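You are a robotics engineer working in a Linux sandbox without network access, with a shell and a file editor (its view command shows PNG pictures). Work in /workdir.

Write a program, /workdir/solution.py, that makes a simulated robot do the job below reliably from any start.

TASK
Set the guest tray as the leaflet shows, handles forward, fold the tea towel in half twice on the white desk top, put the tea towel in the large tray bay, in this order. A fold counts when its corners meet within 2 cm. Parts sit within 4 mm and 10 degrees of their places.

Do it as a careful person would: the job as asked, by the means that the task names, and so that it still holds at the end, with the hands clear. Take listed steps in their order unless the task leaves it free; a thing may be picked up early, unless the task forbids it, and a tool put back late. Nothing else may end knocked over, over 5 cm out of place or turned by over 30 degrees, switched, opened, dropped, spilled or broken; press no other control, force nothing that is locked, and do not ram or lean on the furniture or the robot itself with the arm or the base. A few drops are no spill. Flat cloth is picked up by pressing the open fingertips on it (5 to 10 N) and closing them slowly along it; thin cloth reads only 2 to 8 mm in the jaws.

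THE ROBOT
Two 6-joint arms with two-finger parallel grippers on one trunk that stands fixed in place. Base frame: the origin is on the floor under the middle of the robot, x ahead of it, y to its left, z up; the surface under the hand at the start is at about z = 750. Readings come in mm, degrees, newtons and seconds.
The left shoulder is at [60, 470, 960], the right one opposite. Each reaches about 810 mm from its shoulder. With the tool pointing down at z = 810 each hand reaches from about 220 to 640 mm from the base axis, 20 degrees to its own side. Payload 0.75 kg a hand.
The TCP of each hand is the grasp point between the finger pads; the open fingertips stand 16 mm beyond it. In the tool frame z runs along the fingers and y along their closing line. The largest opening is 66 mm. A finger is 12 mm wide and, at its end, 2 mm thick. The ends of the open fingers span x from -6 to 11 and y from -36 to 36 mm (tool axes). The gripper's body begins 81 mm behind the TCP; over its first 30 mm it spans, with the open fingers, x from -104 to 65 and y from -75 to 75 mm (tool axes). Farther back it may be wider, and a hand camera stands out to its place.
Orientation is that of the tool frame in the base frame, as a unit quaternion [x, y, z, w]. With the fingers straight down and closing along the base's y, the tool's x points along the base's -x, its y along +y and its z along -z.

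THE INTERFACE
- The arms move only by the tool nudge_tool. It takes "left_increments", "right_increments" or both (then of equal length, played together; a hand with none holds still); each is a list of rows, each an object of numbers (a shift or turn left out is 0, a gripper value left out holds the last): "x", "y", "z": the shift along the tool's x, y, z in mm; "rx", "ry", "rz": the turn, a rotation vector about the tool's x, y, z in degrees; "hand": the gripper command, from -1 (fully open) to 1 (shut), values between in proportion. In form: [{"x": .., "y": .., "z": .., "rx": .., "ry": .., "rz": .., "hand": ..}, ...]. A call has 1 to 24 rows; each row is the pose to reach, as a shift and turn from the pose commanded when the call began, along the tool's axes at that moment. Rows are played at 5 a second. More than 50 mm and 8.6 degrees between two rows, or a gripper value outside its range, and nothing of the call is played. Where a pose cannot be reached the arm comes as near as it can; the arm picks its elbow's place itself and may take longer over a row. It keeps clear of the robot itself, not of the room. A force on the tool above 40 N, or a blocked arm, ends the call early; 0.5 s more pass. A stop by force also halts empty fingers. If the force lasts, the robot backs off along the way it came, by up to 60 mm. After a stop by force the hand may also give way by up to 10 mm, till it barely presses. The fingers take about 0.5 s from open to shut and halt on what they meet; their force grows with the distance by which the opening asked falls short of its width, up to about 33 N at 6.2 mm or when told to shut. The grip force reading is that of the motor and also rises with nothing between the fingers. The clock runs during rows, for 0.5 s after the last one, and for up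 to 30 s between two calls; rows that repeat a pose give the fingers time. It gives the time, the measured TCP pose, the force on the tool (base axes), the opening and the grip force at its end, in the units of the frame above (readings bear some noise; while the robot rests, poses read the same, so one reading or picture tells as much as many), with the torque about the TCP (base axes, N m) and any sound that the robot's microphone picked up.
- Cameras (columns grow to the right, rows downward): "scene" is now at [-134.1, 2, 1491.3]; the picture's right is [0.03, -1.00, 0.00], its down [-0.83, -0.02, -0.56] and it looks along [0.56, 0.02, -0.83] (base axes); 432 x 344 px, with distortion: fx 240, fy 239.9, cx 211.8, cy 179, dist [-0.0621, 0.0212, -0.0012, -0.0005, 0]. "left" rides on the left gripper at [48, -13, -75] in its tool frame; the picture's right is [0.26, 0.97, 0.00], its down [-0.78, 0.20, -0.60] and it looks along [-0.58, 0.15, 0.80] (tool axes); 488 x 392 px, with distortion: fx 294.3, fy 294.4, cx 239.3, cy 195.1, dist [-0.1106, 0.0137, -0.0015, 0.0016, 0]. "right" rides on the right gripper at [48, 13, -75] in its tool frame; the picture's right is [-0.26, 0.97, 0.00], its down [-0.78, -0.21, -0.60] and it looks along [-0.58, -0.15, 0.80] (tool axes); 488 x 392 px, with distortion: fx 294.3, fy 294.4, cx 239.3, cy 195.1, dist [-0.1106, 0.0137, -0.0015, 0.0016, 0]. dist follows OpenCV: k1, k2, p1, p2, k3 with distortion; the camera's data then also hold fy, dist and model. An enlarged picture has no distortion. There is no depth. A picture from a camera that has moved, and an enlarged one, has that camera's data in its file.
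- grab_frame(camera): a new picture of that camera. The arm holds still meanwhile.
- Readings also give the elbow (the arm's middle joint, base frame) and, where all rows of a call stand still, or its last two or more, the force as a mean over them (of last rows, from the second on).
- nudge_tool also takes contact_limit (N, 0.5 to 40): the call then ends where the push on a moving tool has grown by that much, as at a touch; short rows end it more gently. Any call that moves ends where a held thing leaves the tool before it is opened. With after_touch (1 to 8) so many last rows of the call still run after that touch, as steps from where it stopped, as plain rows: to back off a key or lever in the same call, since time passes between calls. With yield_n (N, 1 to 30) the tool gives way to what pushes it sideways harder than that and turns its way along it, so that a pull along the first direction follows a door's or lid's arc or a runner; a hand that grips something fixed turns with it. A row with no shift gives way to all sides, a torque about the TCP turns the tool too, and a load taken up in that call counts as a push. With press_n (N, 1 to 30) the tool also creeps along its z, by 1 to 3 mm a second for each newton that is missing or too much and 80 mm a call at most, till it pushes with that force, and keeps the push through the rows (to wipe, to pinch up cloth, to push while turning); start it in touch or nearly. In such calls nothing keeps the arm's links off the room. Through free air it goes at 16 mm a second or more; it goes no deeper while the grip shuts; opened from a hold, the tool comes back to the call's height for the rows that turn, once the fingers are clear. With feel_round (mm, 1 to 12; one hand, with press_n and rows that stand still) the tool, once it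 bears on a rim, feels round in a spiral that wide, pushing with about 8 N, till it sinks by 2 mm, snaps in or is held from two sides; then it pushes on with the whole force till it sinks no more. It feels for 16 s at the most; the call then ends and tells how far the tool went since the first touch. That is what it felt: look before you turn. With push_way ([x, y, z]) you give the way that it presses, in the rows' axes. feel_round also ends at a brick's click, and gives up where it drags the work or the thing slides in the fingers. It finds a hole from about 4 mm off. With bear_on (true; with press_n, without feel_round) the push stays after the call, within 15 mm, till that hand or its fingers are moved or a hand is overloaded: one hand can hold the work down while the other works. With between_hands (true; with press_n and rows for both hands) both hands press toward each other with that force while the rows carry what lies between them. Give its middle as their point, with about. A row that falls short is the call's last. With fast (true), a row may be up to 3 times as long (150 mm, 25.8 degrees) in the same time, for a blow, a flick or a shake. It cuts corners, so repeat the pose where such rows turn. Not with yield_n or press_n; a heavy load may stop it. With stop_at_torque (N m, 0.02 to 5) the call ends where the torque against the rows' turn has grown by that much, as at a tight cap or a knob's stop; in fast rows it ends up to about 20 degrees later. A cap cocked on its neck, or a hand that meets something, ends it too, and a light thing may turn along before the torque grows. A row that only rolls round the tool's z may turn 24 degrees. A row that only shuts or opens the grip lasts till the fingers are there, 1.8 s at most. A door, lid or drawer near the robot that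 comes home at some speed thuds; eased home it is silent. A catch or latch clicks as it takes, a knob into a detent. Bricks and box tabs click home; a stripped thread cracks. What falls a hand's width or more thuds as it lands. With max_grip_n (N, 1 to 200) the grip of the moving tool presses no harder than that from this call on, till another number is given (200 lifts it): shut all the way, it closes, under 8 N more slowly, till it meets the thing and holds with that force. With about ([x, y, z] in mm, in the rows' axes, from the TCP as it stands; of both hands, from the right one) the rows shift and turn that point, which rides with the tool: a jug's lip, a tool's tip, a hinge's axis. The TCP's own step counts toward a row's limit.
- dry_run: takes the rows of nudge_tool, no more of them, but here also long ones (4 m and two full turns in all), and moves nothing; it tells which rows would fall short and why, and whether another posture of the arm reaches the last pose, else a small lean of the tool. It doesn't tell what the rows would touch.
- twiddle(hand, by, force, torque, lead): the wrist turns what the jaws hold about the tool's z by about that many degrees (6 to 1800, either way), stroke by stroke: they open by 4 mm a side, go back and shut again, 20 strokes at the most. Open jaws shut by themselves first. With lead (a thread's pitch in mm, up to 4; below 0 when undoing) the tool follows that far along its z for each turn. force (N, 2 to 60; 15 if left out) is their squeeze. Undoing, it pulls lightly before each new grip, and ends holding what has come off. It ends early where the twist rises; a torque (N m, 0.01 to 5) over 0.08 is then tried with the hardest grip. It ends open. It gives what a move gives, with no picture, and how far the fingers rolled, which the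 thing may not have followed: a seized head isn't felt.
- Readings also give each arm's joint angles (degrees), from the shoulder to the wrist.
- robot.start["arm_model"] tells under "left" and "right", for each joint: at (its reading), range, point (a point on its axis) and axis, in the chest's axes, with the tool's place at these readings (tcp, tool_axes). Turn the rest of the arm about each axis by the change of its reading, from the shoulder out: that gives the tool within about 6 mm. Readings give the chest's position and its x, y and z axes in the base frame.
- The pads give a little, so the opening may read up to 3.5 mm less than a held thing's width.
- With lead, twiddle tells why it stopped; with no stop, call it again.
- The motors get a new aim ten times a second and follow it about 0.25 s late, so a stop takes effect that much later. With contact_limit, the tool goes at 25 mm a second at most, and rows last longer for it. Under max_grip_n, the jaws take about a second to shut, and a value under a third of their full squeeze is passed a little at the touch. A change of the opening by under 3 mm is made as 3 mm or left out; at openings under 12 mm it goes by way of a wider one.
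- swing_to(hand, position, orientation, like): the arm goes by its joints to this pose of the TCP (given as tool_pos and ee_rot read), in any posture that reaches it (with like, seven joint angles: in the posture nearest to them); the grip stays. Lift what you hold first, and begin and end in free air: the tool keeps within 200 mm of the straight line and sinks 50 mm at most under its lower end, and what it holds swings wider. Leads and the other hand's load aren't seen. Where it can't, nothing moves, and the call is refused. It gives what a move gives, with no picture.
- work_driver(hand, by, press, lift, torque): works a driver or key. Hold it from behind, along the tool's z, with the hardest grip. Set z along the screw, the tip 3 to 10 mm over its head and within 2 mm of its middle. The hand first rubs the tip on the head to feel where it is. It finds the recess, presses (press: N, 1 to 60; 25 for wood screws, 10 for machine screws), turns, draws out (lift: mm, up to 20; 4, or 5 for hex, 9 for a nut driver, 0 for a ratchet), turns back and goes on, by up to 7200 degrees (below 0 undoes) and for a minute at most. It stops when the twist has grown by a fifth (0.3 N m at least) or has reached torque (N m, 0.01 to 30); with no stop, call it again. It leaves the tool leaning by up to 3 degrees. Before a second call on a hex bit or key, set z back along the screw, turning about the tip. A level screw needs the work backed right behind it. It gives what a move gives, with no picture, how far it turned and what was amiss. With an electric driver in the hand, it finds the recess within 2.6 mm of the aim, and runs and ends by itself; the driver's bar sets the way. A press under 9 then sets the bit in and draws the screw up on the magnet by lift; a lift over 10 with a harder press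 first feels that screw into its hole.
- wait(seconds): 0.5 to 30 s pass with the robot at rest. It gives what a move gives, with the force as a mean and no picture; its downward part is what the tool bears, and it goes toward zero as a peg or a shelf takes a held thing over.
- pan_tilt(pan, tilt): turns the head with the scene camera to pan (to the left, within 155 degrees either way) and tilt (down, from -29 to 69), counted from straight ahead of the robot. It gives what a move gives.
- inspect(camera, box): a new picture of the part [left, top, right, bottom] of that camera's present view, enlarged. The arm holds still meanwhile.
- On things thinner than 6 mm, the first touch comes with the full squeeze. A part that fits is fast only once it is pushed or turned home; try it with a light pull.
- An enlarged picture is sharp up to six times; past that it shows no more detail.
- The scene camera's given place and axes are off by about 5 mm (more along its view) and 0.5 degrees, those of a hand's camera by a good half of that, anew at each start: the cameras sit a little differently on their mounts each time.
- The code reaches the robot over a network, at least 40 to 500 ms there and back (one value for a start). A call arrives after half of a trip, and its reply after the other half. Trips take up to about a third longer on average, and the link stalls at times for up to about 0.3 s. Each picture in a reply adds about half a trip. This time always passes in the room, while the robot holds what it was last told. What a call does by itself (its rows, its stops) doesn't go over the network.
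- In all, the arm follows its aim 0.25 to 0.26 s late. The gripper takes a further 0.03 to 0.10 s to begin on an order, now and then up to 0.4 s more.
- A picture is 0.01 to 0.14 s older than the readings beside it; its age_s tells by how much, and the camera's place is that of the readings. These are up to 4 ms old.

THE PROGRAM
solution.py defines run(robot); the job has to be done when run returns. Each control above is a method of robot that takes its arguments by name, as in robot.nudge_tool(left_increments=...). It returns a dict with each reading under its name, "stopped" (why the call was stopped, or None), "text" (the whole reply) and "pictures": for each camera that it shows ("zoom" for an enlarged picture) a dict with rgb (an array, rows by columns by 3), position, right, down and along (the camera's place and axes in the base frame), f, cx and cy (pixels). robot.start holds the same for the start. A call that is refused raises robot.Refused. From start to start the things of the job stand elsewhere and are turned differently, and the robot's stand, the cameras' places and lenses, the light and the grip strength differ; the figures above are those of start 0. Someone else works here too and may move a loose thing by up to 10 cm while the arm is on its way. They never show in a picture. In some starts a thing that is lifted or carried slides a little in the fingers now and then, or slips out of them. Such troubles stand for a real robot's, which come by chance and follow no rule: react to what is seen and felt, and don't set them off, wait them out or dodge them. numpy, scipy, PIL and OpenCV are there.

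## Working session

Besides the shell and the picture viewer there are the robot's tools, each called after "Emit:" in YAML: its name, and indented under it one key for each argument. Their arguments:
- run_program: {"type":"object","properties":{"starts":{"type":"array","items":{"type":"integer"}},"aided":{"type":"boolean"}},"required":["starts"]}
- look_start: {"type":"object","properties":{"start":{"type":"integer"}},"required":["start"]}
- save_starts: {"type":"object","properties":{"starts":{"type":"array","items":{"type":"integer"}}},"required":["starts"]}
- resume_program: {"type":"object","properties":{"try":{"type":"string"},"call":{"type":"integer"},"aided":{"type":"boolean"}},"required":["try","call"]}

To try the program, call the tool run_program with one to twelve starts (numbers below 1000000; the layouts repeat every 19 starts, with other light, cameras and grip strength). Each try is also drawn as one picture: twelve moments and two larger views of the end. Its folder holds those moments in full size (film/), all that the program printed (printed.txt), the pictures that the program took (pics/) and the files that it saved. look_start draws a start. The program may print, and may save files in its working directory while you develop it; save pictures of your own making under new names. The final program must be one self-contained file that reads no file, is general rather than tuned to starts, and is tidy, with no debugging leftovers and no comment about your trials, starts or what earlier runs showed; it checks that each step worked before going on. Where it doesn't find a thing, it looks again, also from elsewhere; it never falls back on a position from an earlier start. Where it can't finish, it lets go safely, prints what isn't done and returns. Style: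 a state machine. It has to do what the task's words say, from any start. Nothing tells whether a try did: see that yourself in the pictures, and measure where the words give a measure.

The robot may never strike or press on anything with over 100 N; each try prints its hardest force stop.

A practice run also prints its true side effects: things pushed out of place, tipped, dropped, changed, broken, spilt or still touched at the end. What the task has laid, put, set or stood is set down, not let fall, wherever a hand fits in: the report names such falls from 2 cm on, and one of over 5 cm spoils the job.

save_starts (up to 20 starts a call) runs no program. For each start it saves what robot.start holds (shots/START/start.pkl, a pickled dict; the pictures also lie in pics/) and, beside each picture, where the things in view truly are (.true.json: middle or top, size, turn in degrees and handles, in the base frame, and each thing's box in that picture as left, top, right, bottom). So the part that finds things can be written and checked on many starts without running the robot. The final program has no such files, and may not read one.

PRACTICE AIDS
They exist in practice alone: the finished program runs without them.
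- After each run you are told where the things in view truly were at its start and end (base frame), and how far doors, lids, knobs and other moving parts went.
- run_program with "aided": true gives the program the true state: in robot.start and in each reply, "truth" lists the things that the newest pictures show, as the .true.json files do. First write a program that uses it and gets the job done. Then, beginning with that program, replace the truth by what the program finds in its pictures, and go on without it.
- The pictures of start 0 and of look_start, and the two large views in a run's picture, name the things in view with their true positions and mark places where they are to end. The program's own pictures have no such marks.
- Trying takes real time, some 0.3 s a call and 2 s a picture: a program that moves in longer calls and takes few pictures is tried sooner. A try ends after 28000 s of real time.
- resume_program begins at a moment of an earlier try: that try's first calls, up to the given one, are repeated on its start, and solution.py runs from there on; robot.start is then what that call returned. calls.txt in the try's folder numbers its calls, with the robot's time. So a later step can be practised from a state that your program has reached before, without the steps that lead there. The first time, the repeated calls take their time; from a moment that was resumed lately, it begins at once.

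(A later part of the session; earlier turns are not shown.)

Emit:
run_program:
  starts: [576,570,578,579,586,575,572,582,584,587,588,573]
  aided: true

```text
start 576: the program ran to its end; ended at 857 s after 396 calls; force stops 0; side effects: none; picture: runs/043_start576/film.png
truly, at the start (base frame, mm): guest tray middle [364.0, -30.0, 760.0], turned -90.0 degrees; red cup holder middle [281.0, -451.0, 770.0], turned 72.0 degrees; small white cup middle [244.0, -350.0, 786.0], turned -90.0 degrees; yellow cup holder middle [244.0, -245.0, 776.0], turned 180.0 degrees; small white cup middle [384.0, -339.0, 786.0], turned 169.0 degrees; green cup holder middle [439.0, -239.0, 776.0], turned 54.0 degrees; small white cup middle [450.0, -468.0, 780.0], turned 2.0 degrees; blue cup holder middle [326.0, -245.0, 776.0], turned 180.0 degrees; small white cup middle [666.0, -360.0, 780.0], turned -66.0 degrees; tea towel middle [487.0, 371.0, 751.0], its own corners [[303.0, 545.0, 752.0], [260.0, 253.0, 751.0], [673.0, 196.0, 754.0], [712.0, 491.0, 752.0]], 99% lying open; white desk top top [457.0, -16.0, 750.0], turned -90.0 degrees; large tray bay top [309.0, -30.0, 755.0], turned -90.0 degrees; cup board middle [364.0, -300.0, 753.0], turned -90.0 degrees; tray leaflet middle [648.0, -92.0, 883.0], turned -88.0 degrees
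truly, at the end (base frame, mm): guest tray middle [364.0, -30.0, 760.0], turned -90.0 degrees; red cup holder middle [469.0, 73.0, 775.0], turned -90.0 degrees; small white cup middle [479.0, -65.0, 789.0], turned 160.0 degrees; yellow cup holder middle [468.0, 6.0, 775.0], turned -91.0 degrees; small white cup middle [480.0, 73.0, 789.0], turned -81.0 degrees; green cup holder middle [469.0, -65.0, 775.0], turned -86.0 degrees; small white cup middle [479.0, -132.0, 789.0], turned -51.0 degrees; blue cup holder middle [469.0, -132.0, 775.0], turned -94.0 degrees; small white cup middle [479.0, 6.0, 789.0], turned -47.0 degrees; tea towel middle [307.0, -27.0, 762.0], its own corners [[235.0, 67.0, 766.0], [243.0, 59.0, 758.0], [270.0, 80.0, 760.0], [234.0, 75.0, 756.0]], 24% lying open; white desk top top [457.0, -16.0, 750.0], turned -90.0 degrees; large tray bay top [310.0, -30.0, 755.0], turned -90.0 degrees; cup board middle [364.0, -300.0, 753.0], turned -90.0 degrees
fold_across: the left arm was stopped: stopped in row 2 (left hand): the held thing left the tool; t
fold_across: the fingers did not get both plies
fold_across: the fingers did not get both plies
All done.
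gap 37
real 3512 cpu 49

start 570: the program ran to its end; ended at 1026 s after 453 calls; force stops 0; side effects: none; picture: runs/043_start570/film.png
truly, at the start (base frame, mm): guest tray middle [401.0, 32.0, 760.0], turned -90.0 degrees; red cup holder middle [458.0, -195.0, 776.0], turned -180.0 degrees; small white cup middle [353.0, -282.0, 786.0], turned -87.0 degrees; yellow cup holder middle [294.0, -195.0, 776.0], turned -180.0 degrees; small white cup middle [441.0, -297.0, 786.0], turned -117.0 degrees; green cup holder middle [547.0, -173.0, 776.0], turned 88.0 degrees; small white cup middle [395.0, -429.0, 780.0], turned -55.0 degrees; blue cup holder middle [376.0, -195.0, 776.0], turned -180.0 degrees; small white cup middle [555.0, -249.0, 786.0], turned -85.0 degrees; tea towel middle [478.0, 403.0, 751.0], its own corners [[232.0, 465.0, 752.0], [337.0, 190.0, 751.0], [725.0, 341.0, 754.0], [615.0, 617.0, 752.0]], 99% lying open; white desk top top [507.0, 35.0, 750.0], turned -90.0 degrees; large tray bay top [346.0, 31.0, 755.0], turned -90.0 degrees; cup board middle [414.0, -250.0, 753.0], turned -90.0 degrees; tray leaflet middle [699.0, -60.0, 883.0], turned -90.0 degrees
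truly, at the end (base frame, mm): guest tray middle [401.0, 32.0, 760.0], turned -90.0 degrees; red cup holder middle [504.0, 136.0, 775.0], turned -89.0 degrees; small white cup middle [516.0, -3.0, 789.0], turned 34.0 degrees; yellow cup holder middle [505.0, 68.0, 775.0], turned -91.0 degrees; small white cup middle [516.0, 68.0, 789.0], turned 152.0 degrees; green cup holder middle [505.0, -3.0, 775.0], turned -90.0 degrees; small white cup middle [516.0, -70.0, 789.0], turned -135.0 degrees; blue cup holder middle [506.0, -71.0, 775.0], turned -88.0 degrees; small white cup middle [515.0, 137.0, 789.0], turned -53.0 degrees; tea towel middle [346.0, 32.0, 760.0], its own corners [[267.0, 122.0, 768.0], [274.0, 125.0, 756.0], [271.0, 122.0, 760.0], [275.0, 131.0, 756.0]], 25% lying open; white desk top top [507.0, 35.0, 750.0], turned -90.0 degrees; large tray bay top [346.0, 31.0, 755.0], turned -90.0 degrees; cup board middle [414.0, -250.0, 753.0], turned -90.0 degrees
All done.
gap 12
real 3400 cpu 58

start 578: the program ran to its end; ended at 945 s after 441 calls; force stops 0; side effects: none; picture: runs/043_start578/film.png
truly, at the start (base frame, mm): guest tray middle [368.0, -18.0, 760.0], turned -87.0 degrees; red cup holder middle [415.0, -346.0, 776.0], turned -95.0 degrees; small white cup middle [249.0, -481.0, 780.0], turned 68.0 degrees; yellow cup holder middle [244.0, -245.0, 776.0], turned 180.0 degrees; small white cup middle [326.0, -350.0, 786.0], turned -90.0 degrees; green cup holder middle [456.0, -252.0, 776.0], turned 19.0 degrees; small white cup middle [334.0, -480.0, 780.0], turned -171.0 degrees; blue cup holder middle [329.0, -236.0, 776.0], turned -94.0 degrees; small white cup middle [621.0, -379.0, 780.0],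 turned 63.0 degrees; tea towel middle [464.0, 397.0, 751.0], its own corners [[247.0, 527.0, 752.0], [268.0, 233.0, 751.0], [684.0, 267.0, 754.0], [657.0, 563.0, 752.0]], 99% lying open; white desk top top [457.0, -16.0, 750.0], turned -90.0 degrees; large tray bay top [314.0, -20.0, 755.0], turned -87.0 degrees; cup board middle [364.0, -300.0, 753.0], turned -90.0 degrees; tray leaflet middle [651.0, -101.0, 883.0], turned -90.0 degrees
truly, at the end (base frame, mm): guest tray middle [368.0, -18.0, 760.0], turned -87.0 degrees; red cup holder middle [468.0, 89.0, 775.0], turned -85.0 degrees; small white cup middle [488.0, -116.0, 789.0], turned -10.0 degrees; yellow cup holder middle [472.0, 21.0, 775.0], turned -86.0 degrees; small white cup middle [479.0, 90.0, 789.0], turned 132.0 degrees; green cup holder middle [475.0, -47.0, 775.0], turned -88.0 degrees; small white cup middle [486.0, -47.0, 789.0], turned 12.0 degrees; blue cup holder middle [477.0, -117.0, 775.0], turned -87.0 degrees; small white cup middle [483.0, 22.0, 789.0], turned 83.0 degrees; tea towel middle [309.0, -19.0, 759.0], its own corners [[215.0, 64.0, 767.0], [226.0, 66.0, 757.0], [227.0, 67.0, 760.0], [226.0, 68.0, 756.0]], 26% lying open; white desk top top [457.0, -16.0, 750.0], turned -90.0 degrees; large tray bay top [314.0, -20.0, 755.0], turned -87.0 degrees; cup board middle [364.0, -300.0, 753.0], turned -90.0 degrees
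All done.
gap 12
real 3235 cpu 55

start 579: the program ran to its end; ended at 814 s after 376 calls; force stops 0; side effects: none; picture: runs/043_start579/film.png
truly, at the start (base frame, mm): guest tray middle [370.0, -31.0, 760.0], turned -87.0 degrees; red cup holder middle [408.0, -245.0, 776.0], turned 180.0 degrees; small white cup middle [266.0, -355.0, 786.0], turned -90.0 degrees; yellow cup holder middle [244.0, -245.0, 776.0], turned 180.0 degrees; small white cup middle [468.0, -463.0, 780.0], turned 154.0 degrees; green cup holder middle [490.0, -245.0, 776.0], turned 180.0 degrees; small white cup middle [351.0, -343.0, 786.0], turned 120.0 degrees; blue cup holder middle [326.0, -245.0, 776.0], turned 180.0 degrees; small white cup middle [490.0, -350.0, 786.0], turned -90.0 degrees; tea towel middle [444.0, 373.0, 751.0], its own corners [[221.0, 493.0, 752.0], [256.0, 200.0, 751.0], [670.0, 253.0, 754.0], [629.0, 548.0, 752.0]], 99% lying open; white desk top top [457.0, -16.0, 750.0], turned -90.0 degrees; large tray bay top [316.0, -33.0, 755.0], turned -87.0 degrees; cup board middle [364.0, -300.0, 753.0], turned -90.0 degrees; tray leaflet middle [659.0, -105.0, 883.0], turned -90.0 degrees
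truly, at the end (base frame, mm): guest tray middle [370.0, -31.0, 760.0], turned -87.0 degrees; red cup holder middle [470.0, 78.0, 775.0], turned -88.0 degrees; small white cup middle [486.0, -60.0, 789.0], turned -180.0 degrees; yellow cup holder middle [473.0, 9.0, 775.0], turned -87.0 degrees; small white cup middle [488.0, -128.0, 789.0], turned -65.0 degrees; green cup holder middle [476.0, -60.0, 775.0], turned -87.0 degrees; small white cup middle [484.0, 9.0, 789.0], turned 31.0 degrees; blue cup holder middle [478.0, -129.0, 775.0], turned -87.0 degrees; small white cup middle [480.0, 79.0, 789.0], turned 11.0 degrees; tea towel middle [319.0, -33.0, 760.0], its own corners [[235.0, 59.0, 769.0], [245.0, 60.0, 758.0], [241.0, 58.0, 757.0], [240.0, 57.0, 756.0]], 25% lying open; white desk top top [457.0, -16.0, 750.0], turned -90.0 degrees; large tray bay top [316.0, -33.0, 755.0], turned -87.0 degrees; cup board middle [364.0, -300.0, 753.0], turned -90.0 degrees
All done.
gap 10
real 3017 cpu 47

start 586: the program ran to its end; ended at 1102 s after 469 calls; force stops 0; side effects: none; picture: runs/043_start586/film.png
truly, at the start (base frame, mm): guest tray middle [394.0, 37.0, 760.0], turned -90.0 degrees; red cup holder middle [450.0, -182.0, 776.0], turned -178.0 degrees; small white cup middle [364.0, -291.0, 786.0], turned 1.0 degrees; yellow cup holder middle [286.0, -187.0, 776.0], turned -178.0 degrees; small white cup middle [495.0, -402.0, 780.0], turned -77.0 degrees; green cup holder middle [532.0, -180.0, 776.0], turned -178.0 degrees; small white cup middle [453.0, -287.0, 786.0], turned -88.0 degrees; blue cup holder middle [368.0, -185.0, 776.0], turned -178.0 degrees; small white cup middle [546.0, -315.0, 786.0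], turned 8.0 degrees; tea towel middle [457.0, 408.0, 751.0], its own corners [[224.0, 506.0, 752.0], [286.0, 218.0, 751.0], [693.0, 310.0, 754.0], [625.0, 599.0, 752.0]], 99% lying open; white desk top top [507.0, 34.0, 750.0], turned -90.0 degrees; large tray bay top [339.0, 37.0, 755.0], turned -90.0 degrees; cup board middle [407.0, -238.0, 753.0], turned -88.0 degrees; tray leaflet middle [693.0, -42.0, 883.0], turned -88.0 degrees
truly, at the end (base frame, mm): guest tray middle [394.0, 37.0, 760.0], turned -90.0 degrees; red cup holder middle [498.0, 142.0, 775.0], turned -90.0 degrees; small white cup middle [509.0, 5.0, 789.0], turned 121.0 degrees; yellow cup holder middle [499.0, 73.0, 775.0], turned -91.0 degrees; small white cup middle [510.0, -65.0, 789.0], turned -118.0 degrees; green cup holder middle [498.0, 5.0, 775.0], turned -93.0 degrees; small white cup middle [510.0, 142.0, 789.0], turned -178.0 degrees; blue cup holder middle [500.0, -65.0, 775.0], turned -91.0 degrees; small white cup middle [510.0, 73.0, 789.0], turned -5.0 degrees; tea towel middle [343.0, 35.0, 760.0], its own corners [[265.0, 131.0, 766.0], [276.0, 131.0, 756.0], [270.0, 129.0, 757.0], [268.0, 129.0, 756.0]], 25% lying open; white desk top top [507.0, 34.0, 750.0], turned -90.0 degrees; large tray bay top [339.0, 37.0, 755.0], turned -90.0 degrees; cup board middle [407.0, -238.0, 753.0], turned -88.0 degrees
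All done.
gap 11
real 3404 cpu 58

start 575: the program ran to its end; ended at 1054 s after 443 calls; force stops 0; side effects: none; picture: runs/043_start575/film.png
truly, at the start (base frame, mm): guest tray middle [409.0, 30.0, 760.0], turned -94.0 degrees; red cup holder middle [458.0, -195.0, 776.0], turned 180.0 degrees; small white cup middle [396.0, -416.0, 780.0], turned 88.0 degrees; yellow cup holder middle [294.0, -195.0, 776.0], turned 180.0 degrees; small white cup middle [377.0, -239.0, 786.0], turned -73.0 degrees; green cup holder middle [540.0, -195.0, 776.0], turned 180.0 degrees; small white cup middle [539.0, -286.0, 786.0], turned -11.0 degrees; blue cup holder middle [487.0, -430.0, 770.0], turned -19.0 degrees; small white cup middle [675.0, -388.0, 780.0], turned 112.0 degrees; tea towel middle [488.0, 351.0, 751.0], its own corners [[265.0, 469.0, 752.0], [300.0, 178.0, 756.0], [714.0, 232.0, 754.0], [672.0, 526.0, 752.0]], 99% lying open; white desk top top [507.0, 34.0, 750.0], turned -90.0 degrees; large tray bay top [355.0, 34.0, 755.0], turned -94.0 degrees; cup board middle [414.0, -250.0, 753.0], turned -90.0 degrees; tray leaflet middle [699.0, -60.0, 883.0], turned -90.0 degrees
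truly, at the end (base frame, mm): guest tray middle [416.0, 35.0, 760.0], turned -97.0 degrees; red cup holder middle [532.0, 126.0, 775.0], turned -96.0 degrees; small white cup middle [518.0, -80.0, 789.0], turned -123.0 degrees; yellow cup holder middle [524.0, 57.0, 775.0], turned -97.0 degrees; small white cup middle [534.0, 56.0, 789.0], turned 53.0 degrees; green cup holder middle [516.0, -10.0, 775.0], turned -98.0 degrees; small white cup middle [543.0, 125.0, 789.0], turned 26.0 degrees; blue cup holder middle [508.0, -78.0, 775.0], turned -99.0 degrees; small white cup middle [527.0, -11.0, 789.0], turned 140.0 degrees; tea towel middle [363.0, 40.0, 760.0], its own corners [[298.0, 142.0, 770.0], [305.0, 145.0, 761.0], [303.0, 143.0, 757.0], [303.0, 143.0, 756.0]], 25% lying open; white desk top top [507.0, 34.0, 750.0], turned -90.0 degrees; large tray bay top [362.0, 42.0, 755.0], turned -97.0 degrees; cup board middle [414.0, -250.0, 753.0], turned -90.0 degrees
lay_far_flap: the left arm was stopped: stopped in row 5 (left hand): the held thing left the tool; 
All done.
gap 8
real 3558 cpu 56

start 572: the program ran to its end; ended at 1024 s after 469 calls; force stops 0; side effects: none; picture: runs/043_start572/film.png
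truly, at the start (base frame, mm): guest tray middle [408.0, 26.0, 760.0], turned -93.0 degrees; red cup holder middle [467.0, -189.0, 776.0], turned -179.0 degrees; small white cup middle [305.0, -298.0, 786.0], turned -89.0 degrees; yellow cup holder middle [303.0, -193.0, 776.0], turned -179.0 degrees; small white cup middle [296.0, -388.0, 780.0], turned -143.0 degrees; green cup holder middle [467.0, -397.0, 770.0], turned -1.0 degrees; small white cup middle [583.0, -402.0, 780.0], turned 150.0 degrees; blue cup holder middle [385.0, -191.0, 776.0], turned -179.0 degrees; small white cup middle [386.0, -290.0, 786.0], turned -3.0 degrees; tea towel middle [519.0, 411.0, 751.0], its own corners [[313.0, 558.0, 752.0], [311.0, 263.0, 751.0], [728.0, 264.0, 754.0], [725.0, 561.0, 752.0]], 99% lying open; white desk top top [507.0, 34.0, 750.0], turned -90.0 degrees; large tray bay top [353.0, 29.0, 755.0], turned -93.0 degrees; cup board middle [424.0, -245.0, 753.0], turned -89.0 degrees; tray leaflet middle [699.0, -60.0, 883.0], turned -90.0 degrees
truly, at the end (base frame, mm): guest tray middle [408.0, 26.0, 760.0], turned -93.0 degrees; red cup holder middle [519.0, 123.0, 775.0], turned -92.0 degrees; small white cup middle [525.0, 54.0, 789.0], turned -149.0 degrees; yellow cup holder middle [515.0, 54.0, 775.0], turned -93.0 degrees; small white cup middle [521.0, -16.0, 789.0], turned 127.0 degrees; green cup holder middle [511.0, -15.0, 775.0], turned -93.0 degrees; small white cup middle [516.0, -83.0, 789.0], turned 159.0 degrees; blue cup holder middle [505.0, -83.0, 775.0], turned -94.0 degrees; small white cup middle [530.0, 123.0, 789.0], turned -83.0 degrees; tea towel middle [353.0, 29.0, 760.0], its own corners [[284.0, 131.0, 767.0], [291.0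, 131.0, 757.0], [290.0, 130.0, 760.0], [285.0, 129.0, 756.0]], 25% lying open; white desk top top [507.0, 34.0, 750.0], turned -90.0 degrees; large tray bay top [353.0, 29.0, 755.0], turned -93.0 degrees; cup board middle [424.0, -245.0, 753.0], turned -89.0 degrees
g: the jaws missed the white cup
All done.
gap 7
real 3353 cpu 59

start 582: the program ran to its end; ended at 865 s after 405 calls; force stops 0; side effects: none; picture: runs/043_start582/film.png
truly, at the start (base frame, mm): guest tray middle [403.0, 24.0, 760.0], turned -91.0 degrees; red cup holder middle [435.0, -192.0, 776.0], turned -179.0 degrees; small white cup middle [292.0, -403.0, 780.0], turned 45.0 degrees; yellow cup holder middle [271.0, -194.0, 776.0], turned -179.0 degrees; small white cup middle [394.0, -293.0, 786.0], turned -80.0 degrees; green cup holder middle [517.0, -191.0, 776.0], turned -179.0 degrees; small white cup middle [459.0, -427.0, 780.0], turned -161.0 degrees; blue cup holder middle [353.0, -193.0, 776.0], turned -179.0 degrees; small white cup middle [497.0, -279.0, 786.0], turned 87.0 degrees; tea towel middle [527.0, 429.0, 751.0], its own corners [[290.0, 517.0, 752.0], [364.0, 232.0, 751.0], [767.0, 341.0, 754.0], [686.0, 628.0, 752.0]], 99% lying open; white desk top top [507.0, 34.0, 750.0], turned -90.0 degrees; large tray bay top [349.0, 24.0, 755.0], turned -91.0 degrees; cup board middle [392.0, -247.0, 753.0], turned -89.0 degrees
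truly, at the end (base frame, mm): guest tray middle [404.0, 24.0, 760.0], turned -91.0 degrees; red cup holder middle [510.0, 126.0, 775.0], turned -90.0 degrees; small white cup middle [518.0, -81.0, 789.0], turned -30.0 degrees; yellow cup holder middle [509.0, 56.0, 775.0], turned -90.0 degrees; small white cup middle [520.0, 56.0, 789.0], turned 21.0 degrees; green cup holder middle [508.0, -11.0, 775.0], turned -92.0 degrees; small white cup middle [518.0, -12.0, 789.0], turned -29.0 degrees; blue cup holder middle [508.0, -81.0, 775.0], turned -91.0 degrees; small white cup middle [521.0, 125.0, 789.0], turned 156.0 degrees; tea towel middle [350.0, 22.0, 760.0], its own corners [[275.0, 119.0, 769.0], [284.0, 119.0, 758.0], [276.0, 116.0, 759.0], [279.0, 119.0, 756.0]], 25% lying open; white desk top top [507.0, 34.0, 750.0], turned -90.0 degrees; large tray bay top [349.0, 24.0, 755.0], turned -91.0 degrees; cup board middle [392.0, -247.0, 753.0], turned -89.0 degrees
All done.
gap 9
real 3208 cpu 52

start 584: the program ran to its end; ended at 917 s after 452 calls; force stops 0; side effects: none; picture: runs/043_start584/film.png
truly, at the start (base frame, mm): guest tray middle [405.0, 44.0, 760.0], turned -86.0 degrees; red cup holder middle [446.0, -180.0, 776.0], turned -177.0 degrees; small white cup middle [288.0, -294.0, 786.0], turned -87.0 degrees; yellow cup holder middle [343.0, -186.0, 776.0], turned -99.0 degrees; small white cup middle [455.0, -279.0, 786.0], turned 162.0 degrees; green cup holder middle [528.0, -176.0, 776.0], turned -177.0 degrees; small white cup middle [708.0, -313.0, 780.0], turned -93.0 degrees; blue cup holder middle [361.0, -444.0, 770.0], turned 46.0 degrees; small white cup middle [544.0, -401.0, 780.0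], turned -147.0 degrees; tea towel middle [484.0, 404.0, 751.0], its own corners [[312.0, 589.0, 752.0], [251.0, 301.0, 751.0], [659.0, 218.0, 754.0], [716.0, 510.0, 752.0]], 99% lying open; white desk top top [507.0, 34.0, 750.0], turned -90.0 degrees; large tray bay top [350.0, 40.0, 755.0], turned -86.0 degrees; cup board middle [405.0, -237.0, 753.0], turned -87.0 degrees; tray leaflet middle [704.0, -42.0, 883.0], turned -91.0 degrees
truly, at the end (base frame, mm): guest tray middle [405.0, 44.0, 760.0], turned -86.0 degrees; red cup holder middle [503.0, 153.0, 775.0], turned -87.0 degrees; small white cup middle [521.0, 16.0, 789.0], turned -167.0 degrees; yellow cup holder middle [507.0, 85.0, 775.0], turned -88.0 degrees; small white cup middle [513.0, 154.0, 789.0], turned -61.0 degrees; green cup holder middle [510.0, 16.0, 775.0], turned -86.0 degrees; small white cup middle [518.0, 86.0, 789.0], turned -13.0 degrees; blue cup holder middle [515.0, -53.0, 775.0], turned -87.0 degrees; small white cup middle [526.0, -52.0, 789.0], turned -48.0 degrees; tea towel middle [353.0, 38.0, 760.0], its own corners [[270.0, 130.0, 767.0], [279.0, 131.0, 756.0], [275.0, 128.0, 758.0], [275.0, 129.0, 756.0]], 25% lying open; white desk top top [507.0, 34.0, 750.0], turned -90.0 degrees; large tray bay top [350.0, 40.0, 755.0], turned -86.0 degrees; cup board middle [405.0, -237.0, 753.0], turned -87.0 degrees
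All done.
gap 9
real 3183 cpu 57

start 587: the program ran to its end; ended at 996 s after 468 calls; force stops 0; side effects: none; picture: runs/043_start587/film.png
truly, at the start (base frame, mm): guest tray middle [405.0, 37.0, 760.0], turned -94.0 degrees; red cup holder middle [441.0, -184.0, 776.0], turned -178.0 degrees; small white cup middle [385.0, -290.0, 786.0], turned -7.0 degrees; yellow cup holder middle [277.0, -191.0, 776.0], turned -178.0 degrees; small white cup middle [396.0, -394.0, 780.0], turned -8.0 degrees; green cup holder middle [523.0, -180.0, 776.0], turned -178.0 degrees; small white cup middle [481.0, -280.0, 786.0], turned -4.0 degrees; blue cup holder middle [359.0, -188.0, 776.0], turned -178.0 degrees; small white cup middle [672.0, -338.0, 780.0], turned -37.0 degrees; tea towel middle [497.0, 448.0, 751.0], its own corners [[296.0, 602.0, 752.0], [284.0, 307.0, 751.0], [701.0, 294.0, 754.0], [708.0, 591.0, 752.0]], 99% lying open; white desk top top [507.0, 34.0, 750.0], turned -90.0 degrees; large tray bay top [350.0, 41.0, 755.0], turned -94.0 degrees; cup board middle [399.0, -241.0, 753.0], turned -88.0 degrees; tray leaflet middle [696.0, -52.0, 883.0], turned -89.0 degrees
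truly, at the end (base frame, mm): guest tray middle [405.0, 37.0, 760.0], turned -94.0 degrees; red cup holder middle [516.0, 134.0, 775.0], turned -93.0 degrees; small white cup middle [523.0, 65.0, 789.0], turned 132.0 degrees; yellow cup holder middle [512.0, 65.0, 775.0], turned -94.0 degrees; small white cup middle [513.0, -73.0, 789.0], turned -88.0 degrees; green cup holder middle [506.0, -4.0, 775.0], turned -94.0 degrees; small white cup middle [527.0, 133.0, 789.0], turned 66.0 degrees; blue cup holder middle [503.0, -73.0, 775.0], turned -95.0 degrees; small white cup middle [517.0, -5.0, 789.0], turned -17.0 degrees; tea towel middle [352.0, 39.0, 760.0], its own corners [[279.0, 136.0, 770.0], [286.0, 137.0, 758.0], [283.0, 138.0, 757.0], [286.0, 139.0, 756.0]], 25% lying open; white desk top top [507.0, 34.0, 750.0], turned -90.0 degrees; large tray bay top [350.0, 41.0, 755.0], turned -94.0 degrees; cup board middle [399.0, -241.0, 753.0], turned -88.0 degrees
All done.
gap 8
real 3432 cpu 59

start 588: the program ran to its end; ended at 326 s after 168 calls; force stops 0; side effects: none; picture: runs/043_start588/film.png
truly, at the start (base frame, mm): guest tray middle [406.0, 33.0, 760.0], turned -89.0 degrees; red cup holder middle [474.0, -191.0, 776.0], turned -31.0 degrees; small white cup middle [341.0, -314.0, 786.0], turned 82.0 degrees; yellow cup holder middle [294.0, -195.0, 776.0], turned 180.0 degrees; small white cup middle [402.0, -420.0, 780.0], turned -105.0 degrees; green cup holder middle [505.0, -434.0, 770.0], turned 142.0 degrees; small white cup middle [458.0, -300.0, 786.0], turned -90.0 degrees; blue cup holder middle [376.0, -195.0, 776.0], turned 180.0 degrees; small white cup middle [540.0, -300.0, 786.0], turned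 -90.0 degrees; tea towel middle [474.0, 395.0, 751.0], its own corners [[294.0, 572.0, 752.0], [245.0, 281.0, 751.0], [657.0, 217.0, 754.0], [701.0, 511.0, 752.0]], 99% lying open; white desk top top [507.0, 34.0, 750.0], turned -90.0 degrees; large tray bay top [352.0, 32.0, 755.0], turned -89.0 degrees; cup board middle [414.0, -250.0, 753.0], turned -90.0 degrees; tray leaflet middle [691.0, -55.0, 883.0], turned -90.0 degrees
truly, at the end (base frame, mm): guest tray middle [406.0, 33.0, 760.0], turned -89.0 degrees; red cup holder middle [471.0, 226.0, 771.0], turned -170.0 degrees; small white cup middle [341.0, -314.0, 786.0], turned 82.0 degrees; yellow cup holder middle [294.0, -195.0, 776.0], turned 180.0 degrees; small white cup middle [402.0, -420.0, 780.0], turned -105.0 degrees; green cup holder middle [505.0, -434.0, 770.0], turned 142.0 degrees; small white cup middle [458.0, -300.0, 786.0], turned -90.0 degrees; blue cup holder middle [376.0, -195.0, 776.0], turned 180.0 degrees; small white cup middle [540.0, -300.0, 786.0], turned -90.0 degrees; tea towel middle [474.0, 395.0, 751.0], its own corners [[294.0, 572.0, 752.0], [245.0, 281.0, 751.0], [657.0, 217.0, 754.0], [701.0, 511.0, 752.0]], 99% lying open; white desk top top [507.0, 34.0, 750.0], turned -90.0 degrees; large tray bay top [352.0, 32.0, 755.0], turned -89.0 degrees; cup board middle [414.0, -250.0, 753.0], turned -90.0 degrees
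g: the left arm was stopped: stopped in row 5 (left hand): the held thing left the tool; the command
g: the red holder is not where it was
g: the red holder is not where it was
g: the red holder is not where it was
g: the red holder is not where it was
g: the left arm was stopped: stopped in row 6 (left hand): the force on the tool changed by as much 
g: the red holder is not where it was
g: the red holder is not where it was
g: the red holder is not where it was
g: the red holder is not where it was
Not done: setting the tray, folding the towel, putting the towel in the large bay
gap 511
real 704 cpu 36

start 573: the program ran to its end; ended at 999 s after 399 calls; force stops 0; side effects: none; picture: runs/043_start573/film.png
truly, at the start (base frame, mm): guest tray middle [401.0, 16.0, 760.0], turned -89.0 degrees; red cup holder middle [472.0, -419.0, 770.0], turned -106.0 degrees; small white cup middle [294.0, -300.0, 786.0], turned -90.0 degrees; yellow cup holder middle [294.0, -195.0, 776.0], turned 180.0 degrees; small white cup middle [460.0, -302.0, 786.0], turned -69.0 degrees; green cup holder middle [478.0, -196.0, 776.0], turned 119.0 degrees; small white cup middle [674.0, -350.0, 780.0], turned 1.0 degrees; blue cup holder middle [376.0, -195.0, 776.0], turned 180.0 degrees; small white cup middle [540.0, -300.0, 786.0], turned -90.0 degrees; tea towel middle [502.0, 405.0, 751.0], its own corners [[327.0, 587.0, 752.0], [270.0, 297.0, 751.0], [680.0, 222.0, 754.0], [732.0, 515.0, 752.0]], 99% lying open; white desk top top [507.0, 34.0, 750.0], turned -90.0 degrees; large tray bay top [346.0, 15.0, 755.0], turned -89.0 degrees; cup board middle [414.0, -250.0, 753.0], turned -90.0 degrees; tray leaflet middle [704.0, -37.0, 883.0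], turned -88.0 degrees
truly, at the end (base frame, mm): guest tray middle [401.0, 16.0, 760.0], turned -89.0 degrees; red cup holder middle [504.0, 121.0, 775.0], turned -87.0 degrees; small white cup middle [516.0, -16.0, 789.0], turned 180.0 degrees; yellow cup holder middle [505.0, 52.0, 775.0], turned -88.0 degrees; small white cup middle [516.0, 52.0, 789.0], turned -109.0 degrees; green cup holder middle [506.0, -15.0, 775.0], turned -89.0 degrees; small white cup middle [518.0, -84.0, 789.0], turned 30.0 degrees; blue cup holder middle [508.0, -85.0, 775.0], turned -87.0 degrees; small white cup middle [515.0, 122.0, 789.0], turned -19.0 degrees; tea towel middle [346.0, 14.0, 760.0], its own corners [[270.0, 109.0, 767.0], [275.0, 106.0, 759.0], [273.0, 109.0, 757.0], [269.0, 107.0, 756.0]], 25% lying open; white desk top top [507.0, 34.0, 750.0], turned -90.0 degrees; large tray bay top [346.0, 15.0, 755.0], turned -89.0 degrees; cup board middle [414.0, -250.0, 753.0], turned -90.0 degrees
All done.
gap 6
real 3636 cpu 52
```

```bash
cd /workdir; python3 cmp4.py 043; grep -v '^    settle\|^    jaws' runs/043_start588/dbg.txt | cut -c1-220 | sed -n 1,90p
```

```text
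570/0 sl 410x300/1.00 M/2.4 (138,-212)(-154,-176) N/1.7 (8,-7) F/2.7 (10,-8)(-3,-2) X/3.4 (1,5)(4,-1)(-2,3)=7/17 pat_corners (2,6)(4,-1)(-1,3)=7/14 B/4.4 (-9,8)(-6,1)(-9,4)=12/17
572/2 !s_missed_the_white_cup M/2.2 (140,-217)(-157,-174) N/2.4 (10,-12) F/2.2 (16,-8)(-4,-9) X/4.2 (11,-2)(1,-6)(0,-5)=11/14 pat_corners (10,-2)(2,-6)(2,-5)=10/13 B/4.8 (2,1)(2,-6)(1,-5)=7/12
573/3 M/2.0 (137,-216)(-158,-169) N/2.0 (19,-6) F/2.0 (22,-2)(1,-8) X/3.7 (10,-7)(1,-8)(4,-8)=12/18 pat_corners (11,-7)(2,-7)(4,-5)=12/16 B/4.1 (2,-1)(-1,-6)(2,-4)=6/11
575/5 M/2.2 (134,-214)(-153,-172) N/2.5 (8,-6) F/2.5 !slip (8,-6)(-158,-175) F/2.5 (10,-5)(1,-1) X/6.5 (3,4)(6,-2)(1,-1)=6/13 pat_corners (4,5)(6,-1)(1,0)=6/13 B/7.6 (-1,5)(2,-2)(0,0)=7/14
576/6 M/2.8 (139,-212)(-97,-148) N/1.9 (5,-6) F/2.5 (28,1)(13,-31) X !slip (29,6)(10,-33) X/2.8 !did_not_get_both_plies (25,6)(10,-33) X/2.5 !did_not_get_both_plies (24,5)(9,-34) X/4.0 (7,-8)(-9,-11)(10,-34)=35/35 pat_corners (7,-8)(-9,-9)(11,-34)=35/35 B/4.0 (-8,-1)(-16,-9)(5,-36)=37/37
578/8 sl 412x299/1.00 M/2.1 (138,-214)(-153,-175) N/1.7 (9,-7) F/2.1 (13,-6)(-7,-7) X/3.2 (10,2)(3,-1)(-1,-2)=12/16 pat_corners (11,3)(4,-1)(1,-1)=11/15 B/7.0 (-4,11)(-2,0)(-1,-1)=12/16
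579/9 sl 410x298/1.00 M/2.0 (140,-215)(-158,-176) N/2.0 (12,-8) F/1.8 (16,-6)(2,-3) X/3.7 (13,0)(4,-6)(2,-2)=13/17 pat_corners (13,1)(5,-5)(2,-2)=13/15 B/4.2 (2,5)(3,-5)(1,-1)=10/14
582/12 M/2.1 (138,-212)(-162,-168) N/1.8 (8,-12) F/1.8 (15,-8)(-8,-3) X/3.5 (5,0)(6,-5)(-2,1)=10/19 pat_corners (7,1)(7,-6)(-2,1)=11/13 B/5.9 (0,4)(0,-5)(-3,3)=9/14
584/14 M/2.2 (143,-215)(-159,-168) N/1.9 (7,-10) F/1.9 (11,-7)(0,-2) X/8.1 (10,1)(3,-4)(-2,0)=12/15 pat_corners (10,1)(4,-5)(-2,-1)=12/14 B/4.3 (1,5)(2,-4)(-1,0)=9/14
586/16 sl 411x299/1.00 M/2.1 (139,-214)(-158,-178) N/2.1 (12,-11) F/1.8 (15,-10)(1,-2) X/3.1 (7,-2)(7,-9)(2,-2)=11/17 pat_corners (9,-2)(8,-10)(2,-2)=12/12 B/4.5 (2,3)(2,-8)(0,-2)=11/14
587/17 M/2.2 (141,-213)(-160,-164) N/1.9 (9,-9) F/1.6 (13,-6)(0,2) X/4.3 (1,3)(5,-1)(0,2)=5/17 cuff (2,5)(5,0)(0,2)=5/17 cuff (2,5)(5,0)(0,2)=5/17 cuff (2,5)(5,0)(0,2)=5/17 pat_corners (5,6)(5,0)(1,2)=7/15 B/4.6 (-3,7)(-2,0)(-1,3)=7/15
588/18 !slip !er_is_not_where_it_was !er_is_not_where_it_was !er_is_not_where_it_was !er_is_not_where_it_was !force !er_is_not_where_it_was !er_is_not_where_it_was !er_is_not_where_it_was !er_is_not_where_it_was !towel_in_the_large_bay
STATE survey 0 0
   learn 4 scene 4 missed [] jump [0. 0. 0.] [0. 0. 0.] jit 0.0
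   learn 6 scene 9 missed [] jump [0. 0. 0.] [0. 0. 0.] jit 0.3
   learn 10 left 4 missed [] jump [-6.6  4.5  1.2] [-1.3 -0.2 -2.5] jit 0.0
   learn 12 left 8 missed ['white cup'] jump [-2.4 -2.4  0.6] [ 0.6  0.5 -0.6] jit 0.2
   learn 14 left 4 missed [] jump [ 3.3 -0.2  0.7] [-0.   0.   0.1] jit 0.2
   learn 16 left 4 missed [] jump [ 0.4 -0.1  0. ] [-0.   0.1  0.1] jit 0.4
   learn 18 left 4 missed [] jump [ 0.1 -0.1  0.1] [ 0. -0. -0.] jit 0.3
   learn 20 left 5 missed [] jump [ 0.1 -0.6  0. ] [-0.  -0.2  0.1] jit 0.4
   learn 22 left 11 missed ['white cup'] jump [1.  0.3 0.2] [ 0.  -0.2 -0. ] jit 0.6
   learn 27 right 4 missed [] jump [ 2.8  9.6 -4.1] [-1.6 -2.1 -2.8] jit 0.0
   learn 29 right 4 missed [] jump [ 1.6 -2.1 -0.6] [ 0.3 -0.4 -0.2] jit 0.2
   learn 31 right 3 missed [] jump [2.4 0.4 0.5] [-0.1  0.1 -0.1] jit 0.4
   learn 33 right 6 missed [] jump [0.3 0.5 0.1] [0.1 0.  0. ] jit 0.4
   learn 35 right 7 missed [] jump [ 0.5 -0.3 -0.7] [ 0.  -0.1  0. ] jit 0.9
STATE check_tray 35 74
   learn 38 scene 4 missed [] jump [0. 0. 0.] [0. 0. 0.] jit 1.4
   learn 39 scene 8 missed [] jump [0. 0. 0.] [0. 0. 0.] jit 0.2
STATE set_holder 39 81
 plan red holder [ 484.5 -181.7  755.4] -121 cost 3.9 right lean 10 turn 170 to [354.6   4.8 755. ] -149
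   learn 41 right 4 missed [] jump [ 0.4 -0.2 -0.2] [-0.   0.   0.1] jit 0.7
  look red holder est-true [ 5.   0.4 -0.5] handle -0 tilt true 0 est [ 0. -0.] z 756.0 votes 13.5
 plan red holder [ 484.5 -181.6  755.5] -121 cost 3.9 right lean 10 turn 170 to [354.7   4.7 755. ] -149
   learn 44 right 3 missed [] jump [0.1 0.1 0.2] [-0.  0. -0.] jit 0.3
  look red holder est-true [ 5.   0.2 -0.2] handle -0 tilt true 0 est [-0.1 -0. ] z 756.0 votes 15.0
   learn 50 right 2 missed [] jump [-0.1 -0.1 -0.2] [ 0. -0.  0.] jit 0.5
  in hand rim [ 3.4  0.2 -4.1] axis [ -9.2   0.1 -56.5] h [ 55.5 -11.   -9.1] est-true [4.9 0.6 0.4] handle 0 tilt true 0 est [ 0.5 -0.2] z 786.0 votes 6.8
   learn 52 right 5 missed [] jump [-0.5  0.1  0.2] [ 0.  0. -0.] jit 0.4
  in hand rim [ 3.  -0.1 -8.2] axis [ -7.3   0.3 -56.8] h [ 55.7 -11.5  -7.3] est-true [4.7 0.7 2.3] handle 1 tilt true 2 est [ 0.2 -1.9] z 787.0 votes 7.5
   learn 58 right 5 missed [] jump [0.1 0.  0.1] [ 0. -0. -0.] jit 0.2
  look red holder est-true [ 3.9  0.2 -0.4] handle 0 tilt true 0 est [-0.1 -0.6] z 755.0 votes 3.8
STATE set_holder 58 112
 plan red holder [355.    5.5 754.6] -150 cost 0.5 left lean 10 turn 130 to [524.5 139.6 755. ] -179
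   learn 63 left 4 missed [] jump [-0.  -0.9  0.7] [-0.1 -0.  -0.1] jit 0.9
  look red holder est-true [ 3.8  0.6 -0.3] handle -0 tilt true 0 est [ 0.1 -0.1] z 755.0 votes 6.0
 plan red holder [354.9   5.8 754.7] -150 cost 0.5 left lean 10 turn 130 to [524.5 139.6 755. ] -179
   learn 66 left 4 missed [] jump [-0.  -0.2  0.3] [0. 0. 0.] jit 0.6
  look red holder est-true [3.4 0.9 0.2] handle -0 tilt true 0 est [0.1 0.2] z 755.0 votes 9.0
   learn 73 left 4 missed [] jump [ 0.1 -0.1  0.3] [0. 0. 0.] jit 0.6
  in hand rim [ 1.6  0.8 -3.8] axis [ -8.9   1.4 -56.6] h [ 35.4 -44.5  -6.7] est-true [ 4.4  1.  -0. ] handle -0 tilt true 1 est [-0.9  0. ] z 785.0 votes 9.0
   learn 75 left 2 missed [] jump [-0.   0.2  0. ] [-0. -0. -0.] jit 0.8
  in hand rim [ 1.6  0.6 -3.5] axis [ -8.8   1.5 -56.6] h [ 35.1 -44.8  -6.7] est-true [4.  2.6 0.8] handle 1 tilt true 0 est [-0.   0.1] z 786.0 votes 8.2
PRINT 76 g: the left arm was stopped: stopped in row 5 (left hand): the held thing left the tool; the commanded pose is now the measured one
STATE check_tray 78 153
   learn 81 scene 4 missed [] jump [0. 0. 0.] [0. 0. 0.] jit 0.1
   learn 82 scene 7 missed [] jump [0. 0. 0.] [0. 0. 0.] jit 0.6
   learn 83 scene 1 missed [] jump [0. 0. 0.] [0. 0. 0.] jit 0.2
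   learn 84 scene 1 missed [] jump [0. 0. 0.] [0. 0. 0.] jit 0.8
   learn 85 scene 1 missed [] jump [0. 0. 0.] [0. 0. 0.] jit 0.9
   learn 86 scene 4 missed ['red holder'] jump [0. 0. 0.] [0. 0. 0.] jit 1.4
   learn 87 scene 2 missed [] jump [0. 0. 0.] [0. 0. 0.] jit 0.2
STATE set_holder 87 160
 plan red holder [497.2 128.5 753.6] 62 cost 0.5 left lean 10 turn -170 to [524.7 139.7 755. ] -179
   learn 90 left 10 missed ['red holder'] jump [ 0.   0.4 -0. ] [ 0. -0. -0.] jit 0.7
   learn 90 left 10 missed ['red holder'] jump [-0.   0.2 -0. ] [ 0. -0. -0.] jit 0.6
PRINT 90 g: the red holder is not where it was
STATE check_tray 91 172
   learn 94 scene 5 missed [] jump [0. 0. 0.] [0. 0. 0.] jit 0.0
   learn 95 scene 7 missed [] jump [0. 0. 0.] [0. 0. 0.] jit 0.4
STATE set_holder 95 179
 plan red holder [498.6 131.8 749.8] 58 cost 0.6 left lean 10 turn -140 to [524.1 139.7 755. ] -179
   learn 97 left 8 missed ['red holder'] jump [-0.2  0.   0. ] [ 0.   0.  -0.1] jit 0.6
   learn 97 left 8 missed ['red holder'] jump [-0.1  0.   0. ] [ 0.   0.  -0.1] jit 0.5
PRINT 97 g: the red holder is not where it was
STATE check_tray 97 185
   learn 99 scene 5 missed [] jump [0. 0. 0.] [0. 0. 0.] jit 0.0
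   learn 100 scene 7 missed [] jump [0. 0. 0.] [0. 0. 0.] jit 0.4
STATE set_holder 100 191
 plan red holder [494.2 132.1 752.6] 10 cost 0.7 left lean 10 turn -150 to [524.  139.8 755. ] -179
   learn 103 left 6 missed ['red holder'] jump [-0.1  0.1  0. ] [ 0.   0.  -0.1] jit 0.4
   learn 103 left 6 missed ['red holder'] jump [-0.1  0.1  0. ] [ 0.  0. -0.] jit 0.3
PRINT 103 g: the red holder is not where it was
STATE check_tray 103 200
   learn 106 scene 5 missed [] jump [0. 0. 0.] [0. 0. 0.] jit 0.0
   learn 107 scene 7 missed [] jump [0. 0. 0.] [0. 0. 0.] jit 0.3
STATE set_holder 107 208
 plan red holder [498.5 134.7 752.5] 12 cost 0.7 left lean 10 turn 180 to [524.  139.8 755. ] -179
   learn 110 left 4 missed ['red holder'] jump [-0.1 -0.1  0.2] [ 0.1 -0.   0. ] jit 0.6
   learn 110 left 4 missed ['red holder'] jump [-0.1 -0.   0.1] [ 0. -0.  0.] jit 0.4
PRINT 110 g: the red holder is not where it was
STATE check_tray 110 218
   learn 113 scene 5 missed [] jump [0. 0. 0.] [0. 0. 0.] jit 0.0
   learn 114 scene 7 missed [] jump [0. 0. 0.] [0. 0. 0.] jit 0.3
STATE set_holder 114 227
 plan red holder [498.4 131.6 750.3] 12 cost 0.8 left lean 10 turn 50 to [524.  139.8 755. ] -179
   learn 117 left 2 missed ['red holder'] jump [-0.   0.2 -0.1] [-0. -0.  0.] jit 0.7
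   learn 117 left 2 missed [] jump [-0.   0.1  0. ] [-0. -0.  0.] jit 0.2
  look red holder est-true [ 51.7 -77.4   8.4] handle -88 tilt true 81 est [ 1.7 -2.9] z 722.0 votes -2.7
 plan red holder [524.5 138.2 730.4] 12 cost 1.0 left lean 10 turn -130 to [524.  139.8 755. ] -179
   learn 121 left 10 missed [] jump [0.  0.4 0.1] [ 0.   0.1 -0.1] jit 1.3
```

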